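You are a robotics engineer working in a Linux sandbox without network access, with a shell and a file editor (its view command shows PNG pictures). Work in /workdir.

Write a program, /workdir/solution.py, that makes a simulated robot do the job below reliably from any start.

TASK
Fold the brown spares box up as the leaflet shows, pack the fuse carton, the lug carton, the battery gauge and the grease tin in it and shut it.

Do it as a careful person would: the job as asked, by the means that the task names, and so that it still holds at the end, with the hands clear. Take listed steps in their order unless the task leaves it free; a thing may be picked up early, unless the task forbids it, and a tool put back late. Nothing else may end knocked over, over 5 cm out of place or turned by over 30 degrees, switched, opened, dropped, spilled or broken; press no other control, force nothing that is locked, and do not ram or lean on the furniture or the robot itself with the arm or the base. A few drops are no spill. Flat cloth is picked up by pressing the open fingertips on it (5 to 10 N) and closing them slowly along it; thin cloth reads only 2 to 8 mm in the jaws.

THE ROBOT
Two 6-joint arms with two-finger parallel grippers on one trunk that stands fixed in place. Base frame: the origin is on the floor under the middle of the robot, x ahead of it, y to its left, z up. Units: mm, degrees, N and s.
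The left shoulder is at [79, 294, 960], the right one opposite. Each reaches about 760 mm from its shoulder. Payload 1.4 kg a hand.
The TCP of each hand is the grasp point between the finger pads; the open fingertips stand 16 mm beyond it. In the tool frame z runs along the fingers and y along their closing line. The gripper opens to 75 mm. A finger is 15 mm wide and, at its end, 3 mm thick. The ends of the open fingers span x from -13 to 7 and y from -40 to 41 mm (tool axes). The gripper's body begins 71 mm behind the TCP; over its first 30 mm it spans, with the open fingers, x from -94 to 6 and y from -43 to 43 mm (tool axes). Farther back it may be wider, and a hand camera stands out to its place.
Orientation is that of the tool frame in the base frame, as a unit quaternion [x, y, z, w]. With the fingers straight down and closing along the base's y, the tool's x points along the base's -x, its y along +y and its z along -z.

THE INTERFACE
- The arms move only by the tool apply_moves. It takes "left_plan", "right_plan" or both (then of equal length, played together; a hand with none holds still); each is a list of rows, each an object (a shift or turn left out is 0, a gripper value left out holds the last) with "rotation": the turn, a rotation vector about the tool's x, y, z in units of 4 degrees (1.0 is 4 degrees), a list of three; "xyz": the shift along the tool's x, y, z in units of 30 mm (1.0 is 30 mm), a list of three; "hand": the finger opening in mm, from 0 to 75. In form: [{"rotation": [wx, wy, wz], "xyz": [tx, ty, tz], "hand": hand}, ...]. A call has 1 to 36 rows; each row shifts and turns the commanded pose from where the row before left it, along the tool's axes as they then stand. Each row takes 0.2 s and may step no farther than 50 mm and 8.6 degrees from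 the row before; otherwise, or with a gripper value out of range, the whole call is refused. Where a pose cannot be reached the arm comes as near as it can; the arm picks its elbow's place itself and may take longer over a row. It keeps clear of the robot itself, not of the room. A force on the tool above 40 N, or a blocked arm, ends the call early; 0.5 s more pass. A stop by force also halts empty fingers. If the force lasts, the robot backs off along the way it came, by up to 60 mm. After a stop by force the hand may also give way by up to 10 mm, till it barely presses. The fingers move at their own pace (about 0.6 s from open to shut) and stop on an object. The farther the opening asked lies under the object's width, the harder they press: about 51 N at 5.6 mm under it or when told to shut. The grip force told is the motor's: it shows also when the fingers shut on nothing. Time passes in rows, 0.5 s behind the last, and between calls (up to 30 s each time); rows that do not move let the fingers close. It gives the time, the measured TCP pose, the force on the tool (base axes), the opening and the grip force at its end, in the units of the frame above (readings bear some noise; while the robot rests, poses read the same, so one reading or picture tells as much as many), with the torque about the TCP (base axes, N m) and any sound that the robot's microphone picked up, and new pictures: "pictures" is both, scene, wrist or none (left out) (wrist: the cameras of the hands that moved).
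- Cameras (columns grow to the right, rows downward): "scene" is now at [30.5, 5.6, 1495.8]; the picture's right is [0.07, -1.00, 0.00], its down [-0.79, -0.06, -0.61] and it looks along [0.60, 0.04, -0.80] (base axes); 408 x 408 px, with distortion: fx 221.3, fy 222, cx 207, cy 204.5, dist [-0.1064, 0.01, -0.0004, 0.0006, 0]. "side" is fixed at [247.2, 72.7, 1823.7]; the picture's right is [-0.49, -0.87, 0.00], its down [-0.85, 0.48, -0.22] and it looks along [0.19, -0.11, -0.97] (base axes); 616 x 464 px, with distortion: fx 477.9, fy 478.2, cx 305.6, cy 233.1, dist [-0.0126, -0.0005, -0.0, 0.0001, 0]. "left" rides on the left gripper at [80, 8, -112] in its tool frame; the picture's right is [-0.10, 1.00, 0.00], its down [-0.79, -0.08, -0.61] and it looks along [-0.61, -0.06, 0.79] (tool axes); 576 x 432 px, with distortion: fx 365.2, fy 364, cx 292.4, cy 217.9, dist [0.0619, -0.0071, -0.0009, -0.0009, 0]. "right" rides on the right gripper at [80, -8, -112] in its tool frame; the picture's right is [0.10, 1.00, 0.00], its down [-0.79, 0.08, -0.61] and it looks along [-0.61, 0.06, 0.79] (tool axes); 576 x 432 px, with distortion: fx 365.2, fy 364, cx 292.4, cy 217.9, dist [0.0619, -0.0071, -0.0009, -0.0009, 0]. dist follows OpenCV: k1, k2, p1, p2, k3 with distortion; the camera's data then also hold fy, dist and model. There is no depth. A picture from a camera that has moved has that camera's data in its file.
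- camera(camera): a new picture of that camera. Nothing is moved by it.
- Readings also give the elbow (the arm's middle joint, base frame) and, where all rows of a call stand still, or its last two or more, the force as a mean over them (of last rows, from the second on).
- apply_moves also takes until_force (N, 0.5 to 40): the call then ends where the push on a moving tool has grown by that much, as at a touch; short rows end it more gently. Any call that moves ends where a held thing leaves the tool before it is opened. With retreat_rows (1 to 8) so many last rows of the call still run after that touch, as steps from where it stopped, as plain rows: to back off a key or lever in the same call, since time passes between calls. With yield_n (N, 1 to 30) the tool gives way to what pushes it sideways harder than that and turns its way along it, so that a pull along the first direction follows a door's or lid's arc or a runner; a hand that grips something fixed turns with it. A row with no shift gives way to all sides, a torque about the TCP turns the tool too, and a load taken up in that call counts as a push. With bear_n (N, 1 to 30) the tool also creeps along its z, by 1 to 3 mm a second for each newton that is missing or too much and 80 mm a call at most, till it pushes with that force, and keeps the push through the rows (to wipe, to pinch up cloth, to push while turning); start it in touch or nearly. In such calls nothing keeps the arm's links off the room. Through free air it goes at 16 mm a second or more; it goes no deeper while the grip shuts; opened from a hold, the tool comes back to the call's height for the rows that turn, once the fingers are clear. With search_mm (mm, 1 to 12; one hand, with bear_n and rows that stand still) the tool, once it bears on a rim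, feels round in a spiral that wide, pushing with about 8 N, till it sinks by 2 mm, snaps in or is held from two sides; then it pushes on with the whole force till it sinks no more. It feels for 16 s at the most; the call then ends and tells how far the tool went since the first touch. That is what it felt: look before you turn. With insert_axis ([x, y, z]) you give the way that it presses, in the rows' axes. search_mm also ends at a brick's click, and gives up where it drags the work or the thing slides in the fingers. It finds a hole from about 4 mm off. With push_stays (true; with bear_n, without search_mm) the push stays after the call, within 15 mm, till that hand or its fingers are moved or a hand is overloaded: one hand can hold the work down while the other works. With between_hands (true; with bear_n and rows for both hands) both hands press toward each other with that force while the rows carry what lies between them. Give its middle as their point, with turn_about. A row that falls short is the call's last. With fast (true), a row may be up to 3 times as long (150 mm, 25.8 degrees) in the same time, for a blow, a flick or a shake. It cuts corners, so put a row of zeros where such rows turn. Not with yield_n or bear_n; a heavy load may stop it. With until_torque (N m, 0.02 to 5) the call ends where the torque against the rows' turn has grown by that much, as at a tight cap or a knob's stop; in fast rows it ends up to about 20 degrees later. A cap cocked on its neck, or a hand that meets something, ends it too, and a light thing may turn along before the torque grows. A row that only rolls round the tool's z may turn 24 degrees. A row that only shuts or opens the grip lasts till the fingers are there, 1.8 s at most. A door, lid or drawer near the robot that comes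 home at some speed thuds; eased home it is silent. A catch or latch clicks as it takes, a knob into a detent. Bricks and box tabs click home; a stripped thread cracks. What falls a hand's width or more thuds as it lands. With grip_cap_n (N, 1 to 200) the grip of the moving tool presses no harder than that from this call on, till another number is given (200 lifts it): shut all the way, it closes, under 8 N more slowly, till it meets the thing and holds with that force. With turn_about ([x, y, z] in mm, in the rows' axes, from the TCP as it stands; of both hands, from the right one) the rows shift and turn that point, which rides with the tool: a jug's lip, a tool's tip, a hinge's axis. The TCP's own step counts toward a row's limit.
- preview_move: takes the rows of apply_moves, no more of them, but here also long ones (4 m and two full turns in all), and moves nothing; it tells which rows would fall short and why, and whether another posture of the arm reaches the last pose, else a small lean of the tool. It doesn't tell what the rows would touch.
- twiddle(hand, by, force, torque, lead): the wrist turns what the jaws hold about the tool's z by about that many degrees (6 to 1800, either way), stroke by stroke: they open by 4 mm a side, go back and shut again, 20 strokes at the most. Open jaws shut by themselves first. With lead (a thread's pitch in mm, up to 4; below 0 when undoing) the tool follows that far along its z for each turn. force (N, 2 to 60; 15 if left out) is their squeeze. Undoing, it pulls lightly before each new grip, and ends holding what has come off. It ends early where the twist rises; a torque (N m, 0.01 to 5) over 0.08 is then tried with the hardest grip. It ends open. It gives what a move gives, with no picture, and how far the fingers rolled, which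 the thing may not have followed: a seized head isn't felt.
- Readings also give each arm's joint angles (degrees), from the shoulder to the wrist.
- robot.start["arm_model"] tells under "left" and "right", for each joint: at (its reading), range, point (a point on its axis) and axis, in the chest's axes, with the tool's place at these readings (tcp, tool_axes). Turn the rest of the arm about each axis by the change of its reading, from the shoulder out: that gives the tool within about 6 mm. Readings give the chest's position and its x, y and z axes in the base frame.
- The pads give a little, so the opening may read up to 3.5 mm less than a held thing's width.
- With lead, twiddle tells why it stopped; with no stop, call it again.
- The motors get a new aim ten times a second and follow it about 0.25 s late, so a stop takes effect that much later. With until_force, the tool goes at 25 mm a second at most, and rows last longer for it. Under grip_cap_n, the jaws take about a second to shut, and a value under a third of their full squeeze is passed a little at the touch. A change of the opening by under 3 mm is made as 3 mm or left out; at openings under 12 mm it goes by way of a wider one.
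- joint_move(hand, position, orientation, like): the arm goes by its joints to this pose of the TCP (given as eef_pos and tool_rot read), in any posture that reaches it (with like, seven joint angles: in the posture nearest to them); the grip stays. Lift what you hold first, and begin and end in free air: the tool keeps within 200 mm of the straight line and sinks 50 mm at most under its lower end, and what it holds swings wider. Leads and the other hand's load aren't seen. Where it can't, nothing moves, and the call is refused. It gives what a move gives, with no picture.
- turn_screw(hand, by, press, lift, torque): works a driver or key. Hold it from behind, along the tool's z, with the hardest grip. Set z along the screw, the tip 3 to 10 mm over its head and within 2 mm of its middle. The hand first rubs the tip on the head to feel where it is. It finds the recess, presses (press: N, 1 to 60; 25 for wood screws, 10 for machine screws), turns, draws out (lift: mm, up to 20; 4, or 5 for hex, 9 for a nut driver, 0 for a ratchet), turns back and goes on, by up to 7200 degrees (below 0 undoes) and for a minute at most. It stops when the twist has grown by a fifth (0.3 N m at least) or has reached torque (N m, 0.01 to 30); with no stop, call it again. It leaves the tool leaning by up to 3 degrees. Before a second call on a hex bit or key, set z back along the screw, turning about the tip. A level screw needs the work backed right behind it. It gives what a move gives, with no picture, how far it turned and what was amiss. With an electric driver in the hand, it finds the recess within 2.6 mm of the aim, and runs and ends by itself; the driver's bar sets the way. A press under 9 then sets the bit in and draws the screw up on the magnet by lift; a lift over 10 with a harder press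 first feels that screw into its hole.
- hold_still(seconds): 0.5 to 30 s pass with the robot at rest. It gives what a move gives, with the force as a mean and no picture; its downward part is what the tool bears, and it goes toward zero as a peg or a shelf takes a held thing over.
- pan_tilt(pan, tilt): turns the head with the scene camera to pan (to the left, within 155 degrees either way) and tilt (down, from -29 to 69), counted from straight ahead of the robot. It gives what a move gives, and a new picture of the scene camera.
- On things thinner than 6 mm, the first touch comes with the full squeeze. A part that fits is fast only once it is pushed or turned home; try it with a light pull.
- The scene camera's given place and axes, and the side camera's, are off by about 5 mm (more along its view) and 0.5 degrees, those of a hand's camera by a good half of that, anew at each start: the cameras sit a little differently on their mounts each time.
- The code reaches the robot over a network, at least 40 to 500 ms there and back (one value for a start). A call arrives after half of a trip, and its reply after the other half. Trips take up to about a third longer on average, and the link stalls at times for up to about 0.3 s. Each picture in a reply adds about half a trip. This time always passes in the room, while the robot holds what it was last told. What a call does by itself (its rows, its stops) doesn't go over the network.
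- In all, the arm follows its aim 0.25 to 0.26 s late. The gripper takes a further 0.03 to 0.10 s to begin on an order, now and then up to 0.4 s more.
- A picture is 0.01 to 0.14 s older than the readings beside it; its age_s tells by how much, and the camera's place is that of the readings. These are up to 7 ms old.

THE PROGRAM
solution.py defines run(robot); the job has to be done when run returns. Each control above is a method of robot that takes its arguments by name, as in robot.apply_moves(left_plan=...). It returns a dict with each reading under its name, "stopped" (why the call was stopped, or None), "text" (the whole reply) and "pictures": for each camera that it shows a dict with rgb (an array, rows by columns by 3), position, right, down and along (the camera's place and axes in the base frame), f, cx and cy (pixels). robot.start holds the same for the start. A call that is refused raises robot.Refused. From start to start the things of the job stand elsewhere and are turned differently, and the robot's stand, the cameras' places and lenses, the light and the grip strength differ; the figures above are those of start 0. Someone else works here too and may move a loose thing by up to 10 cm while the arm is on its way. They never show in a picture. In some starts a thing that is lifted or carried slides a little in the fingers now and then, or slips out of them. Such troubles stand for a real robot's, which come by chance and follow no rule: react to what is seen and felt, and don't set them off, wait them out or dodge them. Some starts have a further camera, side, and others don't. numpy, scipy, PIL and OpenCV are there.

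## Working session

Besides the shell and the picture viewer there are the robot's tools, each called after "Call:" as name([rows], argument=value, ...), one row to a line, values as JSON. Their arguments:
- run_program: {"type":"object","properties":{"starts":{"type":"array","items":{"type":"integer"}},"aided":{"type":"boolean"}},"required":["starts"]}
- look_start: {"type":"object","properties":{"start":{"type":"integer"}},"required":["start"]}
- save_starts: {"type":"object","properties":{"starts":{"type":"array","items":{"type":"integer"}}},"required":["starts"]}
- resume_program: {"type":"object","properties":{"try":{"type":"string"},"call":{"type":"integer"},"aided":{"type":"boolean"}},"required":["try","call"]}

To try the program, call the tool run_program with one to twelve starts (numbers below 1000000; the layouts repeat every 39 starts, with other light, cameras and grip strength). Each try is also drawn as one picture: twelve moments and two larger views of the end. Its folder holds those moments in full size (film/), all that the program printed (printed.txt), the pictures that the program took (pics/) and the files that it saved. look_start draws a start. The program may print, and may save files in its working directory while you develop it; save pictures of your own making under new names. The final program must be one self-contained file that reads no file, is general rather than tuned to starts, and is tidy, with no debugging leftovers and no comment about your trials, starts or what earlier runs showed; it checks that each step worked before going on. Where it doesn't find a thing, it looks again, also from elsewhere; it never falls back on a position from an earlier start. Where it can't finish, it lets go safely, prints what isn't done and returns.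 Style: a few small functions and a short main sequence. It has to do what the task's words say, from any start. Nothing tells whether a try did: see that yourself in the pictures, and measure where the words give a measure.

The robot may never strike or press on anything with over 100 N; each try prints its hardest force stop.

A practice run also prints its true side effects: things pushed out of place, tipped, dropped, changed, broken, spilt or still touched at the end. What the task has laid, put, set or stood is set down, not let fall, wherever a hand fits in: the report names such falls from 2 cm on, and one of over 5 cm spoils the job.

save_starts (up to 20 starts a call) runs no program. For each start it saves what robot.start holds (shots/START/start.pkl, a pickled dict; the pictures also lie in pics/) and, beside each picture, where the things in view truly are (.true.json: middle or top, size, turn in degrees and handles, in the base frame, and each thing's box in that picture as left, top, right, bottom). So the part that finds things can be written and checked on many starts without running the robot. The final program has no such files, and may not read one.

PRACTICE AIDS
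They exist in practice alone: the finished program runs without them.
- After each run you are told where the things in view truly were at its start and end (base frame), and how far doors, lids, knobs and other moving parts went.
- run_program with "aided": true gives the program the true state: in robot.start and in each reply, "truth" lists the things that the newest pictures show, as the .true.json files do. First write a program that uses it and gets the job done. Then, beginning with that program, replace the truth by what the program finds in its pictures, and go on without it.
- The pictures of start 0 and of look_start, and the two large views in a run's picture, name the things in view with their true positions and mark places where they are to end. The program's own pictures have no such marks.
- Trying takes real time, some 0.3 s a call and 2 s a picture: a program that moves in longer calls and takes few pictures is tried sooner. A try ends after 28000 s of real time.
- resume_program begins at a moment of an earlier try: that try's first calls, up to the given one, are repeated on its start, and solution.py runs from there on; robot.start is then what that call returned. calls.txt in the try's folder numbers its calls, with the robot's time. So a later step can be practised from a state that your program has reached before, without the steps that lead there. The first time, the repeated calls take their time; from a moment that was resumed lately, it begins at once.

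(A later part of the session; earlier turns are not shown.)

```bash
cd /workdir && cat > dev/q <<'EOF'
#!/bin/bash
# q RUN START [width]
/workdir/dev/p ${3:-170} $1_start$2 | grep -v '^ *File\|^ *\^\|^ *~\|^ *[a-z_]*(.*)$\|Traceback\|try: trial\|assert count\|^left 1\|^right 1' | sed 's/DO //; s/lifting the/P/; s/folding the/F/; s/again: a move was cut short: stopped in row [0-9]* ([a-z]* hand): the force[^[]*/AGAIN /; s/stopped in row/row/; s/\. / /g'
EOF
chmod +x dev/q; dev/q 068 6 260; for s in 9 12 16; do echo "== $s"; dev/q 068 $s | tail -n 12; done
```

```text
 [370,4,-14]table 194.0 [644 150 740.] 0.86
 []
67 t168 P left side r [0 1] L0,2 [367,5,-14]
81 t197 P left side r [0 1] L0,3 [363,6,-15]
95 t226 P right side r [24 -1] L1,0 [368,4,-14 ls=15]
109 t254 P left side r [-24 1] L0,1 [rs=16]
123 t282 P left side r [-24 1] L3,1 [ls=31]
137 t311 P left side r [0 1] L0,0? [364,8,-13 ls=67]
152 t341 F left side r [-118 30 30 -1] L0,-1 [lbe=-33 ls=70]
167 t398 F left side r [-118 0 30 -1] L0,0? [lfe=-33 ls=89]
183 t455 P top r [24 -1] L-1,1 [365,4,-13 wt=3]
197 t480 P top r [ 0 -1] L-1,0 []
211 t505 P right side r [24 -1] L2,0 []
225 t533 P top r [24 -1] L0,0 [367,-1,-13 rs=31]
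239 t559 P right side r [24 -1] L2,0 []
253 t587 P top r [ 0 -1] L-1,0 [rs=64]
267 t613 F right side r [118 0 -15 1] L1,-3 [357,-5,-12 rfe=-30]
282 t668 F right side r [118 30 -15 1] L1,-3 [353,-5,-12 rbe=-30 rs=89]
297 t725 P top r [24 -1] L-1,0 [wt=8]
311 t750 P top r [ 0 -1] L0,0 [iw=2 wt=13]
325 t775 F right front ear r [ 123 -108 75 1] [-60 170 3.] L1,-1 L1,-1 [371,6,-14 rfe=85 lw=2]
347 t845 ASIDE grease tin [ 416 -448 0.] look_at [ 0 -1 0.] 0.91 [rbe=-20 rs=92]
363 t895 F right back ear l [123 108 -75 -1] [ 60 -100 3.] L0,-1 L1,-2 []
385 t964 F right back ear l [123 108 -75 -1] [ -60 -100 3.] L1,2 L1,1? again: the fingers missed the right back ear [rbe=86]
404 t997 SLIDE r -1 [440 -75 15.] L1,0 [438,-75,15 ls=87]
416 t1032 F left front ear r [-123 -108 -75 1] [ 60 170 3.] L0,0 L1,0 [426,-51,20 lfe=70]
439 t1107 F left front ear r [-122 -112 -90 1] [ 60 110 3.] L-1,-1 L-1,0 [lfe=86]
460 t1166 F left back ear r [-123 116 105 -1] [ 60 170 3.] L0,-1 L1,0 [lbe=-31]
482 t1239 F left back ear r [-123 116 105 -1] [ 60 170 3.] L-1,0 L-1,0? again: the fingers missed the left back ear [lbe=84]
501 t1275 rolling the front wall over r [ 0 -1 0] [-25 62 3.] L-1,-2 L-3,-1 *click [iw=98 wt=81 fw=90 rfe=90 lfe=90 ls=91]
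522 t1329 P right wing l [0 1] L0,0 [rs=90 rw=23]
537 t1356 P right wing l [-15 1] L0,0 [rw=38]
551 t1380 P left wing l [-15 -1] L-1,-3 [lw=22]
565 t1407 P left wing l [ 0 -1] L0,-3 [lw=37]
579 t1434 P flap l [-15 1] L1,0 [flap=19]
593 t1458 P flap l [0 1] L1,-1 [flap=35]
607 t1482 F right wing l [111 211 0 -1] L0,0 [432,-46,21 rw=92]
622 t1535 SLIDE r -1 [ 520 -183 36.] L2,1 [519,-187,36]
634 t1572 P flap r [0 1] L0,-1 [flap=62]
648 t1599 F left wing l [-111 211 -15 1] L-1,-1 [507,-194,35 lw=92]
663 t1656 SLIDE r -1 [440 17 -10.] L1,0 [437,17,-10]
675 t1691 raising the lid l [ 0 287 30 -1] [0 0 3.] L-1,0 L0,0 [lbe=88 bw=25 flap=53]
696 t1747 SLIDE l -1 [420 50 20.] L1,-1 [415,53,20 rbe=88 bw=23]
708 t1779 raising the back wall l [ 0 1 -15] [ 0 -22 3.] L-1,0 L1,1 [rbe=90 lbe=90 bw=40 lid=8]
724 t1821 packing the lug carton l [180 -15] look_at [0 1 0.] 0.89 L0,0 held [1 2 0.] 0.35 47.5 packed [-2 2 -0.] 0.83 []
745 t1864 packing the grease tin r [180 15] look_at [-3 -2 0.] 1.00 L1,-1 held [ 1 -1 0.] 0.68 48.8 packed [-1 -1 0.] 0.98 []
766 t1911 ASIDE fuse carton [288 608 120.] look_at [ 1 1 -0.] 0.93 []
783 t1951 packing the fuse carton l [180 0] look_at [-2 2 -0.] 0.75 L-1,0 held [-1 -1 0.] 0.71 44.6 packed [0 0 0.] 0.99 []
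804 t1998 ASIDE battery gauge [ 416 -448 60.] look_at [ 3 -3 0.] 0.77 []
820 t2030 packing the battery gauge r [ 90 -15] look_at [-4 -1 1.] 0.67 L0,1 held [-1 -8 5.] 0.47 57.4 packed [ 9 -28 10.] 0.41 [412,56,18 lbe=88 bw=38]
841 t2074 shutting the lid l [25 1 15] [-48 -20 22.] L0,0 L-1,1 z72 z72 z73 z73 z74 z74 z75 z75 z76 z77 [398,99,22 rbe=88 lbe=90 bw=47 lid=53]
871 t2140 shutting the lid l [ 0 1 15] [ 48 -20 22.] L-1,-1 L-1,0 z49 [rbe=92 bw=38 lid=40 flap=47]
AssertionError
== 9
261 t627 P top r [24 -1] L-1,1 [345,0,-12 iw=5 wt=10]
275 t653 P top r [24 -1] L0,1 [346,3,-12 iw=9 wt=13]
289 t680 SLIDE r 1 [336 158 -87.] L0,-1 [335,161,-86]
301 t714 P left side l [0 1] L-1,0 []
315 t738 P left side l [24 1] L-1,0 [336,165,-87]
329 t763 P left side l [0 1] L0,0 []
343 t788 P left side l [-24 1] L-1,2 [336,172,-87]
357 t812 P left side l [24 1] L-1,0 []
371 t837 P left side l [-24 1] L-1,2 [334,178,-88]
385 t862 P left side l [0 1] L-1,0 [335,182,-88 ls=16]
399 t887 P left side l [24 1] L-1,0 [ls=31]
AssertionError
== 12
208 t442 P left side r [24 -1] L-1,0 [ls=35]
222 t469 P left side r [24 -1] L-1,0 [403,-68,161]
236 t496 F left side r [-118 0 -15 1] L0,1 [416,-65,160 lbe=-33 ls=92]
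251 t550 SLIDE r -1 [436 124 100.] L0,0 [435,126,101 lfe=-32]
263 t584 SLIDE l -1 [396 -76 -5.] L1,-1 [392,-86,-5 ls=87]
275 t613 F right side r [118 0 -15 1] L1,-1 [rfe=-31 rs=89]
290 t666 F right front ear r [ 123 -108 75 1] [-60 170 3.] L-1,0 L0,0 !!301 row 16 (left hand): 40 N again: a move was cut short: stopped in row
311 t711 F left back ear l [-122 112 90 -1] [ 0 -100 3.] L-1,1 L-2,0 [rbe=-20 lbe=85]
333 t782 SLIDE r 1 [356 -67 -8.] L0,-1 [353,-70,-8]
345 t814 F right front ear r [ 123 -105 65 1] [-60 170 3.] L0,1 L0,1 ~ [332,-46,-22 wt=18 rs=70]
368 t883 F right side r [118 -30 0 1] L0,2 [rfe=-31 rbe=-14 rs=90]
AssertionError
== 16
283 t634 P left side l [0 1] L-1,-2 [389,69,-155 ls=61]
297 t661 F left side l [-118 0 15 -1] L-1,-2 [lfe=-32 ls=91]
312 t714 F left front ear l [-123 -108 -75 -1] [ 60 170 3.] L1,-1 L-2,0 !!323 row 8 (right hand): 40 N again: a move was cut short: stopped in r
333 t757 F right back ear r [122 112 -90 1] [ 0 -100 3.] L1,2 L0,0 [rbe=86 lbe=-26]
355 t828 SLIDE r 1 [392 -49 6.] L-1,-2 [380,-47,5]
368 t869 F right front ear r [ 123 -108 75 1] [-60 170 3.] L-1,-2 L1,-1 !!379 row 31 (left hand): 40 N again: a move was cut short: stopped in r
390 t918 F left front ear l [-123 -116 -105 1] [-0 45 3.] L0,-2 L1,-4 [435,2,-50 lbe=-17 ls=81]
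412 t991 F left side r [-118 0 15 -1] L-3,-1 [425,9,-50 fw=-4 lfe=74 lbe=-28 ls=91 tilt1]
427 t1048 F left back ear l [-122 112 90 -1] [ -0 -100 3.] L0,1 L1,1 [lfe=-7 lbe=85 tilt1]
449 t1121 SLIDE r 1 [392 -46 10.] L0,0 [392,-49,10 tilt1]
461 t1156 F right front ear r [ 125 -103 55 1] [-60 170 3.] L-1,-2 L-1,-2? again: the box is not where it was [rs=89 tilt1]
AssertionError
```

```bash
cd /workdir && wc -l src/*.py
```

```text
  179 src/a_geom.py
  169 src/b_arm.py
  143 src/c_box.py
  205 src/d_see.py
   68 src/e_find.py
  176 src/f_plan.py
   56 src/g_move.py
   74 src/h_cal.py
  259 src/i_fold.py
  222 src/j_roll.py
   81 src/k_items.py
  163 src/l_pack.py
  118 src/m_work.py
 1913 total
```

```bash
cd /workdir && cat src/a_geom.py src/b_arm.py src/c_box.py
```

```text
import itertools
import re
from functools import partial

import cv2
import numpy as np
from scipy.optimize import least_squares
from scipy.spatial.transform import Rotation

# ---------------------------------------------------------------- geometry

TABLE = 740.0
EX, EY, EZ = np.eye(3)
ZERO = np.zeros(3)
DOWN = np.diag([-1.0, 1.0, -1.0])


class Trouble(Exception):
    """A step that could not be done."""


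def vec(*v):
    return np.array(v, float)


def norm(v):
    return np.sqrt(dot(v, v))


def unit(v):
    return v / (norm(v)[..., None] + 1e-12)


def dot(a, b):
    return np.einsum('...i,...i->...', a, b)


def cross(a, b):
    return a[..., (1, 2, 0)] * b[..., (2, 0, 1)] - a[..., (2, 0, 1)] * b[..., (1, 2, 0)]


def apply(R, v):
    return dot(R, np.asarray(v)[..., None, :])


def least(*values):
    return np.min(np.broadcast_arrays(*values), axis=0)


def sind(a):
    return np.sin(np.radians(a))


def cosd(a):
    return np.cos(np.radians(a))


def wrap(angle):
    return (angle + 180) % 360 - 180


def turned(w):
    """Rotation matrix of a rotation vector in degrees."""
    w = np.radians(np.asarray(w, float))
    if w.ndim == 1:
        return cv2.Rodrigues(w)[0]
    return Rotation.from_rotvec(w.reshape(-1, 3)).as_matrix().reshape(w.shape + (3,))


def turn_of(R):
    return np.degrees(Rotation.from_matrix(R).as_rotvec())


def frame(z, x):
    z = unit(np.asarray(z, float))
    x = unit(x - np.dot(x, z) * z)
    return np.c_[x, cross(z, x), z]


# ---------------------------------------------------------------- arm model
# Joints: yaw, shoulder, elbow, wrist pitch, wrist yaw, roll (degrees, alike for both arms).
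# These functions also take whole arrays of poses.

UPPER, FORE, CRANK = 263.9, 252.2, 13.8
LOWEST, HIGHEST = vec(-110, -60, 22, -88, -88, -118), vec(110, 118, 172, 88, 88, 118)
STIFFNESS = np.radians(vec(80, 80, 80, 10, 10, 10))
FRICTION = vec(.25, .83, .58, .43, .47, .4)
MASSES = np.triu(np.tile(vec(0, 1.47, .98, .47, .4, .65), (6, 1)))


def chain(root, q):
    """TCP place and axes, and each joint's place and axis."""
    yaw, lift, elbow, pitch, swing, roll = (q[..., i, None] for i in range(6))
    out, n = cosd(yaw) * EX + sind(yaw) * EY, cosd(yaw) * EY - sind(yaw) * EX
    upper, fore, d = (sind(a) * out + cosd(a) * EZ for a in (lift, lift + elbow - CRANK, lift + elbow + pitch))
    points = root + np.stack([0 * d, 20 * out, UPPER * upper, FORE * fore, 74 * d, 0 * d], -2).cumsum(-2)
    z, x0 = cosd(swing) * d + sind(swing) * n, cross(n, d)
    x = cosd(roll) * x0 + sind(roll) * cross(z, x0)
    return (points[..., 4, :] + 166 * z + 44.5 * x, np.stack([x, cross(z, x), z], -1), points,
            np.stack([EZ + 0 * n, n, n, n, -x0, z], -2))


def joints(root, p, R):
    """Joint angles for a TCP pose; out of reach, the elbow's angle goes on below its limit."""
    x, z = R[..., 0], R[..., 2]
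    w = p - 44.5 * x - 166 * z - root
    out = unit(w * (1, 1, 0))
    n = cross(EZ, out)
    d = unit(z - dot(z, n)[..., None] * n)
    r, h, x0 = dot(w - 74 * d, out) - 20, w[..., 2] - 74 * d[..., 2], cross(n, d)
    bend = (r * r + h * h - UPPER ** 2 - FORE ** 2) / (2 * UPPER * FORE)
    elbow = np.arccos(np.clip(bend, -1, 1)) - np.clip(bend - 1, 0, 1)
    lift = np.arctan2(r, h) - np.arctan2(FORE * np.sin(elbow), UPPER + FORE * np.cos(elbow))
    pitch = np.arctan2(dot(d, out), d[..., 2]) % (2 * np.pi)
    q = [np.arctan2(out[..., 1], out[..., 0]), lift, elbow, pitch - lift - elbow,
         np.arcsin(np.clip(dot(z, n), -1, 1)), np.arctan2(dot(x, cross(z, x0)), dot(x, x0))]
    return np.degrees(np.stack(q, -1)) + vec(0, 0, CRANK, -CRANK, 0, 0)


def joint_margin(q):
    return (np.minimum(q - LOWEST, HIGHEST - q) * vec(1, 1, .6, 1, 1, 1)).min(-1)


def weight_torque(links):
    _, R, P, axes = links
    centres = np.concatenate([P[..., :1, :], (P[..., 1:4, :] + P[..., 2:5, :]) / 2,
                              P[..., 4:, :] + vec(10, 75)[:, None] * R[..., None, :, 2]], -2)
    return 9.81e-3 * cross(MASSES @ centres - MASSES.sum(1)[:, None] * P, axes)[..., 2]


def finger_balls():
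    """One finger as balls (x, y outward from its pad, z, radius) in the tool frame."""
    balls = []
    for z, x0, x1, thick in ((13, -2, 3, 3), (0, -10, 3, 5), (-15, -19, 2, 8), (-32, -32, 0, 13),
                             (-48, -52, -2, 18), (-64, -84, -4, 22)):
        for x in np.linspace(x0, x1, max(2, int((x1 - x0) / 12) + 1)):
            r = thick * (1 - .6 * (x1 - x) / (x1 - x0 + 20)) / 2
            balls.append((x, r, z, r + 1))
    return np.array(balls)


FINGERS = np.vstack([finger_balls(), finger_balls() * vec(1, -1, 1, 1)])
PALM = np.array([(x, y, -82, 15) for x in (-82, -57, -32, -7) for y in (-32, 0, 32)]
                + [(-44.5, 0, z, 31) for z in (-110, -135, -160)]
                + [(80, 0, -112, 22), (50, 0, -114, 9), (25, 0, -115, 9), (0, 0, -116, 9), (-85, 0, -112, 20)])
HAND = np.vstack([FINGERS, PALM])
HAND_OUTLINE = np.array([(3, 2, 13, 3), (3, -2, 13, 3), (-82, 32, -82, 15), (-82, -32, -82, 15), (-7, 32, -82, 15),
                         (-7, -32, -82, 15), (80, 0, -112, 22)])


def with_radii(centres, radii):
    return np.concatenate([centres, np.broadcast_to(radii, centres.shape[:-1])[..., None]], -1)


def hand_balls(p, R, opening, hand=HAND):
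    spread = (np.sign(hand[:, 1]) * (hand[:, 2] > -70))[:, None] * EY * np.asarray(opening)[..., None, None] / 2
    return with_radii(p[..., None, :] + (hand[:, :3] + spread) @ np.swapaxes(R, -1, -2), hand[:, 3])


def arm_balls(links, opening, hand=HAND):
    """The hand, wrist and forearm as balls (x, y, z, radius)."""
    p, R, P, axes = links
    elbow, pitch, swing, m = P[..., 2, :], P[..., 3, :], P[..., 4, :], axes[..., 4, :]
    rest = [swing, swing + 40 * m, swing + 55 * m, pitch + 35 * m + (swing - pitch) / 3]
    rest += [pitch + (elbow - pitch) * t for t in ((0, .2, .4, .6, .8, 1) if hand is HAND else (0,))]
    radii = ([33, 33, 32, 28] + [38] * 6)[:len(rest)]
    return np.concatenate([hand_balls(p, R, opening, hand), with_radii(np.stack(rest, -2), radii)], -2)


def gap(balls, others):
    """How far each set of balls keeps from one other set."""
    a, b = balls[..., :3], others.reshape(-1, 4)
    far = np.sqrt(np.abs(dot(a, a)[..., None] + dot(b[:, :3], b[:, :3]) - 2 * a @ b[:, :3].T))
    return ((far - b[:, 3]).min(-1, initial=999) - balls[..., 3]).min(-1)


def trunk_gap(balls):
    ahead, over = np.maximum(balls[..., 0] - 160, 0), np.maximum(abs(balls[..., 2] - 875) - 25, 0)
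    return (np.hypot(ahead, over) - balls[..., 3]).min(-1)
# ---------------------------------------------------------------- arm control

TIP = vec(3, 0, 16)
FLEX = vec(0, .06, .2, .26, .25, .25)
BACKLASH = vec(.13, .07, .02, .05, .04, .07)
ROOTS = {'left': vec(60, 300, 960), 'right': vec(60, -300, 960)}
PARKED = {'left': vec(26, 1, 92, 79, -28, 64), 'right': vec(-26, 1, 92, 79, 28, -64)}
STILL = dict(xyz=[0, 0, 0])


class Step:
    """A true tool pose with its opening, and the force and moment (N m) that the tool is to exert there."""

    def __init__(self, p, R, opening, force=ZERO, moment=ZERO):
        self.p, self.R, self.opening, self.force, self.moment = self.parts = p, R, opening, force, moment

    def __getitem__(self, index):
        return Step(*(part[index] for part in self.parts))

    def tip(self, finger=0):
        """The end of one finger (-1 or 1 along the tool's y), or the middle between them."""
        return self.p + self.R @ (TIP + finger * (self.opening / 2 + HALF) * EY)

    def but(self, shift=ZERO, opening=None):
        """The step without its load, shifted or opened otherwise."""
        return Step(self.p + shift, self.R, self.opening if opening is None else opening)

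    def back(self, distance):
        """The step without its load, drawn back along the fingers."""
        return self.but(-distance * self.R[..., 2])

    def pushing(self, force, at=None, moment=ZERO):
        lever = ((self.tip() if at is None else at) - self.p) / 1000
        return Step(self.p, self.R, self.opening, self.force + force, self.moment + moment + cross(lever, force))


def stack(steps):
    return Step(*(np.array(part, float) for part in zip(*(step.parts for step in steps))))


def with_tip(point, R, opening, finger=0):
    return Step(point - Step(ZERO, R, opening).tip(finger), R, opening)


class Arm:
    """One arm, driven in true poses: its joint offsets, give and friction are allowed for."""

    def __init__(self, robot, side):
        self.robot, self.side, self.root = robot, side, ROOTS[side]
        self.offset, self.flex, self.mount = np.zeros(6), FLEX.copy(), np.zeros(6)
        self.droop, self.slack = np.zeros(6), np.zeros(6)
        self.home = Step(*chain(self.root, PARKED[side])[:2], 75)
        self.parked = self.balls(self.home, HAND_OUTLINE)[2:]
        self.read(robot.start)
        self.rebase()
        self.told, self.grip, self.gains = min(self.width, 75.0), 0, 1
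        view = View(robot.start['pictures'][side])
        self.camera = self.R.T @ view.R, self.R.T @ (view.t - self.p)

    def read(self, reply):
        self.reply, self.p = reply, np.array(reply[self.side + '_eef_pos'])
        self.R = Rotation.from_quat(reply[self.side + '_tool_rot']).as_matrix()
        self.width = reply[self.side + '_gripper_width']
        self.q = joints(ROOTS[self.side], self.p, self.R)

    def rebase(self):
        """Carry on from the measured pose, as the robot does after a stop."""
        self.sent, self.aim, self.wish, self.torque = (self.p, self.R), self.q, self.q, np.zeros(6)
        self.step = self.pose()

    def joint_error(self, q, torque, slack):
        load = weight_torque(chain(ZERO, q)) - .55 * torque
        return self.offset + self.flex * load + .07 * np.tanh(load / .1) - BACKLASH * slack

    def pose(self):
        return Step(*chain(self.root, self.q + self.joint_error(self.q, self.torque, self.slack))[:2], self.width)

    def angles(self, step):
        return joints(self.root, step.p, step.R)

    def load(self, step):
        p, _, points, axes = chain(self.root, self.angles(step))
        return dot(axes, cross(p[..., None, :] - points, step.force[..., None, :]) / 1000 + step.moment[..., None, :])

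    def aims(self, step):
        """The joint angles that the motors are told for a step."""
        q, torque = self.angles(step), self.load(step)
        return q - self.joint_error(q, torque, 0) + torque / STIFFNESS

    def balls(self, step, hand=HAND):
        return arm_balls(chain(self.root, self.angles(step)), step.opening, hand)

    def aimed_balls(self, step):
        """Where the robot believes that it is sending the arm."""
        return arm_balls(chain(ROOTS[self.side], self.aims(step)), step.opening)

    def rows(self, q, torque, opening):
        """Rows that bring the true joint angles to q while the joints exert this torque."""
        wish = q - self.joint_error(q, torque, 0)
        aim = wish + torque / STIFFNESS
        self.slack = np.clip(self.slack + (aim - self.aim) / .1, -1, 1)
        self.aim, self.torque, self.wish = aim, torque, wish + BACKLASH * self.slack
        told = np.clip(aim + (FRICTION + BACKLASH) * self.slack - self.droop, LOWEST + .5, HIGHEST - .5)
        (p0, R0), (p, R) = self.sent, chain(ROOTS[self.side], told)[:2]
        self.sent, w = (p, R), turn_of(R0.T @ R)
        if self.grip:
            self.told = 0.0
        elif abs(opening - self.told) >= 3.05:
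            self.told = float(np.clip(opening, 0, 75))
        n = int(max(norm(p - p0) / 48, norm(w) / 8.4)) + 1
        return [dict(xyz=((R0 @ turned(w * i / n)).T @ (p - p0) / n / 30).tolist(), rotation=(w / n / 4).tolist(),
                     hand=self.told) for i in range(n)]

    def plan(self, step, pace):
        """Rows along a straight line to a step; pace is in mm a row."""
        a, self.step, rows = self.step, step, []
        w, t0, t1 = turn_of(step.R @ a.R.T), self.torque, self.load(step)
        n = int(max(norm(step.tip() - a.tip()), 4.5 * norm(w), 3 * abs(t1 - t0).max()) / pace) + 1
        for s in np.arange(1, n + 1) / n:
            between = with_tip(a.tip() + s * (step.tip() - a.tip()), turned(s * w) @ a.R, 0)
            rows += self.rows(self.angles(between), t0 + s * (t1 - t0), a.opening + s * (step.opening - a.opening))
        return rows

    def go(self, *steps, pace=12):
        play({self: steps}, pace)

    def wait(self, rows=4):
        self.go(*[self.step] * rows)


def send(plans):
    """Play rows for one or both arms and let them come to rest; gives the row at which card left the jaws, if any."""
    robot, count = next(iter(plans)).robot, max(map(len, plans.values())) + 2
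    for i in range(0, count, 36):
        n = min(36, count - i)
        rows = {arm.side + '_plan': (r[i:i + n] + [STILL] * n)[:n] for arm, r in plans.items()}
        try:
            reply = robot.apply_moves(pictures='none', grip_cap_n=max(arm.grip for arm in plans) or 200, **rows)
            ended = reply['stopped'] or 'out of reach' in reply['text'] and 'out of reach'
        except robot.Refused as refusal:
            reply, ended = robot.hold_still(seconds=.5), str(refusal)
        for arm in next(iter(plans)).pair:
            arm.read(reply)
            if ended:
                arm.rebase()
        slipped = ended and re.search(r'row (\d+).*left the tool', ended)
        if slipped:
            return i + int(slipped[1])
        if ended:
            raise Trouble('a move was cut short: ' + ended)


def play(paths, pace=12):
    """Move arms through their steps, in time with each other."""
    for _ in range(3):
        plans, ends = {arm: [] for arm in paths}, []
        for steps in zip(*paths.values()):
            for arm, step in zip(paths, steps):
                plans[arm] += arm.plan(step, pace)
            ends.append(max(map(len, plans.values())))
            for rows in plans.values():
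                rows += [STILL] * (ends[-1] - len(rows))
        held = {other: other.step for other in arm.pair if other not in paths}
        stop = send(plans)
        if not stop:
            return
        for other, step in held.items():
            send({other: other.plan(step, 6)})
        paths = {arm: steps[np.searchsorted(ends[:-1], stop):] for arm, steps in paths.items()}
# ---------------------------------------------------------------- the box
# Box frame: origin on the table under the middle of the base, lid toward +y, front wall toward -y.

HALF = 1.5


def make_panels():
    """name: (parent, hinge point, hinge axis, outline when flat)"""
    def both(*pts):
        return list(pts) + [(-x, y) for x, y in pts[::-1]]
    panels = {'base': (None, (0, 0), (1, 0), both((96.5, -76.5), (96.5, 76.5))),
              'front': ('base', (0, -76.5), (-1, 0), both((96.5, -124.7), (96.5, -76.5))),
              'top': ('front', (0, -124.7), (-1, 0), both((92.9, -131.4), (92.9, -124.7))),
              'inner': ('top', (0, -131.4), (-1, 0), both((90, -178), (92.8, -131.4))),
              'back': ('base', (0, 76.5), (1, 0), both((96, 76.5), (96, 124.6))),
              'lid': ('back', (0, 124.6), (1, 0), both((92, 124.6), (92, 267.6))),
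              'flap': ('lid', (0, 267.6), (1, 0), both((86, 267.6), (75, 307)))}
    for s in (1, -1):
        for name, parent, hinge, axis, outline in (
                ('side', 'base', (96.5, 0), (0, -s), [(96.5, -73.3), (144.5, -73.3), (144.5, 73.3), (96.5, 73.3)]),
                ('front ear', ('side', s), (120, -73.3), (-1, 0),
                 [(99.5, -133.5), (132, -133.5), (142.5, -115), (142.5, -73.3), (99.5, -73.3)]),
                ('back ear', ('side', s), (120, 73.3), (1, 0),
                 [(99.5, 73.3), (142.5, 73.3), (142.5, 109), (132, 127.5), (99.5, 127.5)]),
                ('wing', 'lid', (92, 211), (0, -s),
                 [(92, 130.5), (103.5, 135.5), (115, 146), (124.3, 160.8), (131, 176), (131, 246), (92, 260)])):
            panels[name, s] = (parent, (s * hinge[0], hinge[1]), axis, [(s * x, y) for x, y in outline[::s]])
    return {name: (parent, vec(*hinge, HALF), vec(*axis, 0), np.array([(x, y, HALF) for x, y in outline]))
            for name, (parent, hinge, axis, outline) in panels.items()}


PANELS = make_panels()
AREAS = {name: cv2.contourArea(panel[3][:, :2].astype(np.float32)) for name, panel in PANELS.items()}


def lineage(name):
    """A panel and those that it hangs on."""
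    return [name] + lineage(PANELS[name][0]) if name else []


def title(name):
    return name if isinstance(name, str) else ('right ' if name[1] > 0 else 'left ') + name[0]


def make_edges(step=4):
    """Points along the panels' edges (panel number, place, way out), and the lines that bound each panel."""
    found, bounds = [], np.tile(vec(0, 0, -1), (len(PANELS), 7, 1))
    for k, (name, (_, _, _, outline)) in enumerate(PANELS.items()):
        for i, (a, b) in enumerate(zip(outline, np.roll(outline, -1, 0))):
            out, n = unit(cross(b - a, EZ)), max(1, int((norm(b - a) - 3) / step))
            bounds[k, i] = *out[:2], -out @ a
            for p in a + unit(b - a) * (1.5 + (np.arange(n)[:, None] + .5) / n * (norm(b - a) - 3)):
                tab = abs(abs(p[0]) - 52.5) if name == 'inner' and i == 3 else 99
                if not 15.5 < tab < 19.5:
                    found.append((k, *(p + out * 2.7 * (tab < 16)), *out))
    for s in (1, -1):
        for x in np.arange(37, 70, step):
            found += [(0, s * x, -73.5, HALF, 0, 1, 0), (0, s * x, -68.5, HALF, 0, -1, 0)]
        found += [(0, s * 34, -71, HALF, s, 0, 0), (0, s * 72, -71, HALF, -s, 0, 0)]
    found = np.array(found)
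    return found[:, 0].astype(int), found[:, 1:4], found[:, 4:], bounds


EDGE_PANEL, EDGE_AT, EDGE_OUT, BOUNDS = make_edges()


class Box:
    """Where the box lies and how far each crease is folded (degrees)."""

    def __init__(self, x, y, yaw, angles=()):
        self.x, self.y, self.yaw = self.place = x, y, yaw
        self.t, self.R = vec(x, y, TABLE), turned(yaw * EZ)
        self.angles = {**dict.fromkeys(PANELS, 0), **dict(angles)}
        self.frames = {None: (self.R, self.t)}
        for name, (parent, hinge, axis, _) in PANELS.items():
            Q, (R, t) = turned(axis * self.angles[name]), self.frames[parent]
            self.frames[name] = (R @ Q, t + R @ (hinge - Q @ hinge))
        del self.frames[None]
        self.turns, self.shifts = map(np.array, zip(*self.frames.values()))

    def moved(self, x, y, yaw):
        return Box(x, y, yaw, self.angles)

    def bent(self, angles):
        return Box(*self.place, {**self.angles, **angles})

    def at(self, x, y, z=0, panel='base'):
        """Where a point of the flat blank now is."""
        R, t = self.frames[panel]
        return t + R @ vec(x, y, z)

    def spots(self, places):
        """Points on top of the base, or of what lies on it."""
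        return np.array([self.at(*place) + 2 * HALF * EZ for place in places])

    def way(self, x, y, z=0, panel='base'):
        return self.frames[panel][0] @ vec(x, y, z)

    def outline(self, name):
        R, t = self.frames[name]
        return PANELS[name][3] @ R.T + t

    def flat(self):
        """The panels that lie on the table."""
        return [name for name in PANELS if self.outline(name)[:, 2].max() < TABLE + 9]

    def handles(self):
        """The sides that stand high enough to be taken by their faces."""
        return [('side', s) for s in (1, -1) if self.angles['side', s] >= 35]

    def corners(self):
        return np.vstack([self.outline(name) for name in PANELS])

    def edges(self):
        R = self.turns[EDGE_PANEL]
        return apply(R, EDGE_AT) + self.shifts[EDGE_PANEL], apply(R, EDGE_OUT), R[:, :, 2]

    def beyond(self, eye, points):
        """How far behind each point the line of sight first meets card."""
        origin, rays = (eye - self.shifts)[:, None] @ self.turns, unit(points - eye) @ self.turns
        far = (HALF - origin[..., 2]) / (rays[..., 2] + 1e-12)
        hit = (origin + far[..., None] * rays) * (1, 1, 0) + EZ
        inside = ((BOUNDS @ hit.swapaxes(1, 2)).max(1) < 0) & (far > 0)
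        inside[0] &= (abs(abs(hit[0, :, 0]) - 53) > 19) | (abs(hit[0, :, 1] + 71) > 2.5)
        return np.where(inside, far, np.inf).min(0) - norm(points - eye)

    def contours(self, eye, table_edge=-np.inf):
        """Which edge points are seen against the table, and which against the floor or other card."""
        P, out, _ = self.edges()
        behind = np.minimum(self.beyond(eye, P + 2 * out), self.beyond(eye, P + 4 * out))
        shown = (self.beyond(eye, P - 2 * out) > -2) & (behind > 8)
        on_table = eye[0] + (P[:, 0] - eye[0]) * (eye[2] - TABLE) / (eye[2] - P[:, 2]) > table_edge
        return shown & (behind == np.inf) & on_table, shown & ((behind < np.inf) | ~on_table)

    def gap(self, balls, skip=()):
        """How far each set of balls (x, y, z, radius) keeps from the card."""
        found = np.full(balls.shape[:-2], 999.)
        for name, (R, t) in self.frames.items():
            if name not in skip:
                outline, flat = PANELS[name][3], (balls[..., :3] - t) @ R
                far = norm(flat - flat.clip(outline.min(0), outline.max(0)))
                found = np.minimum(found, (far - balls[..., 3]).min(-1, initial=999) - HALF)
        return found
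```

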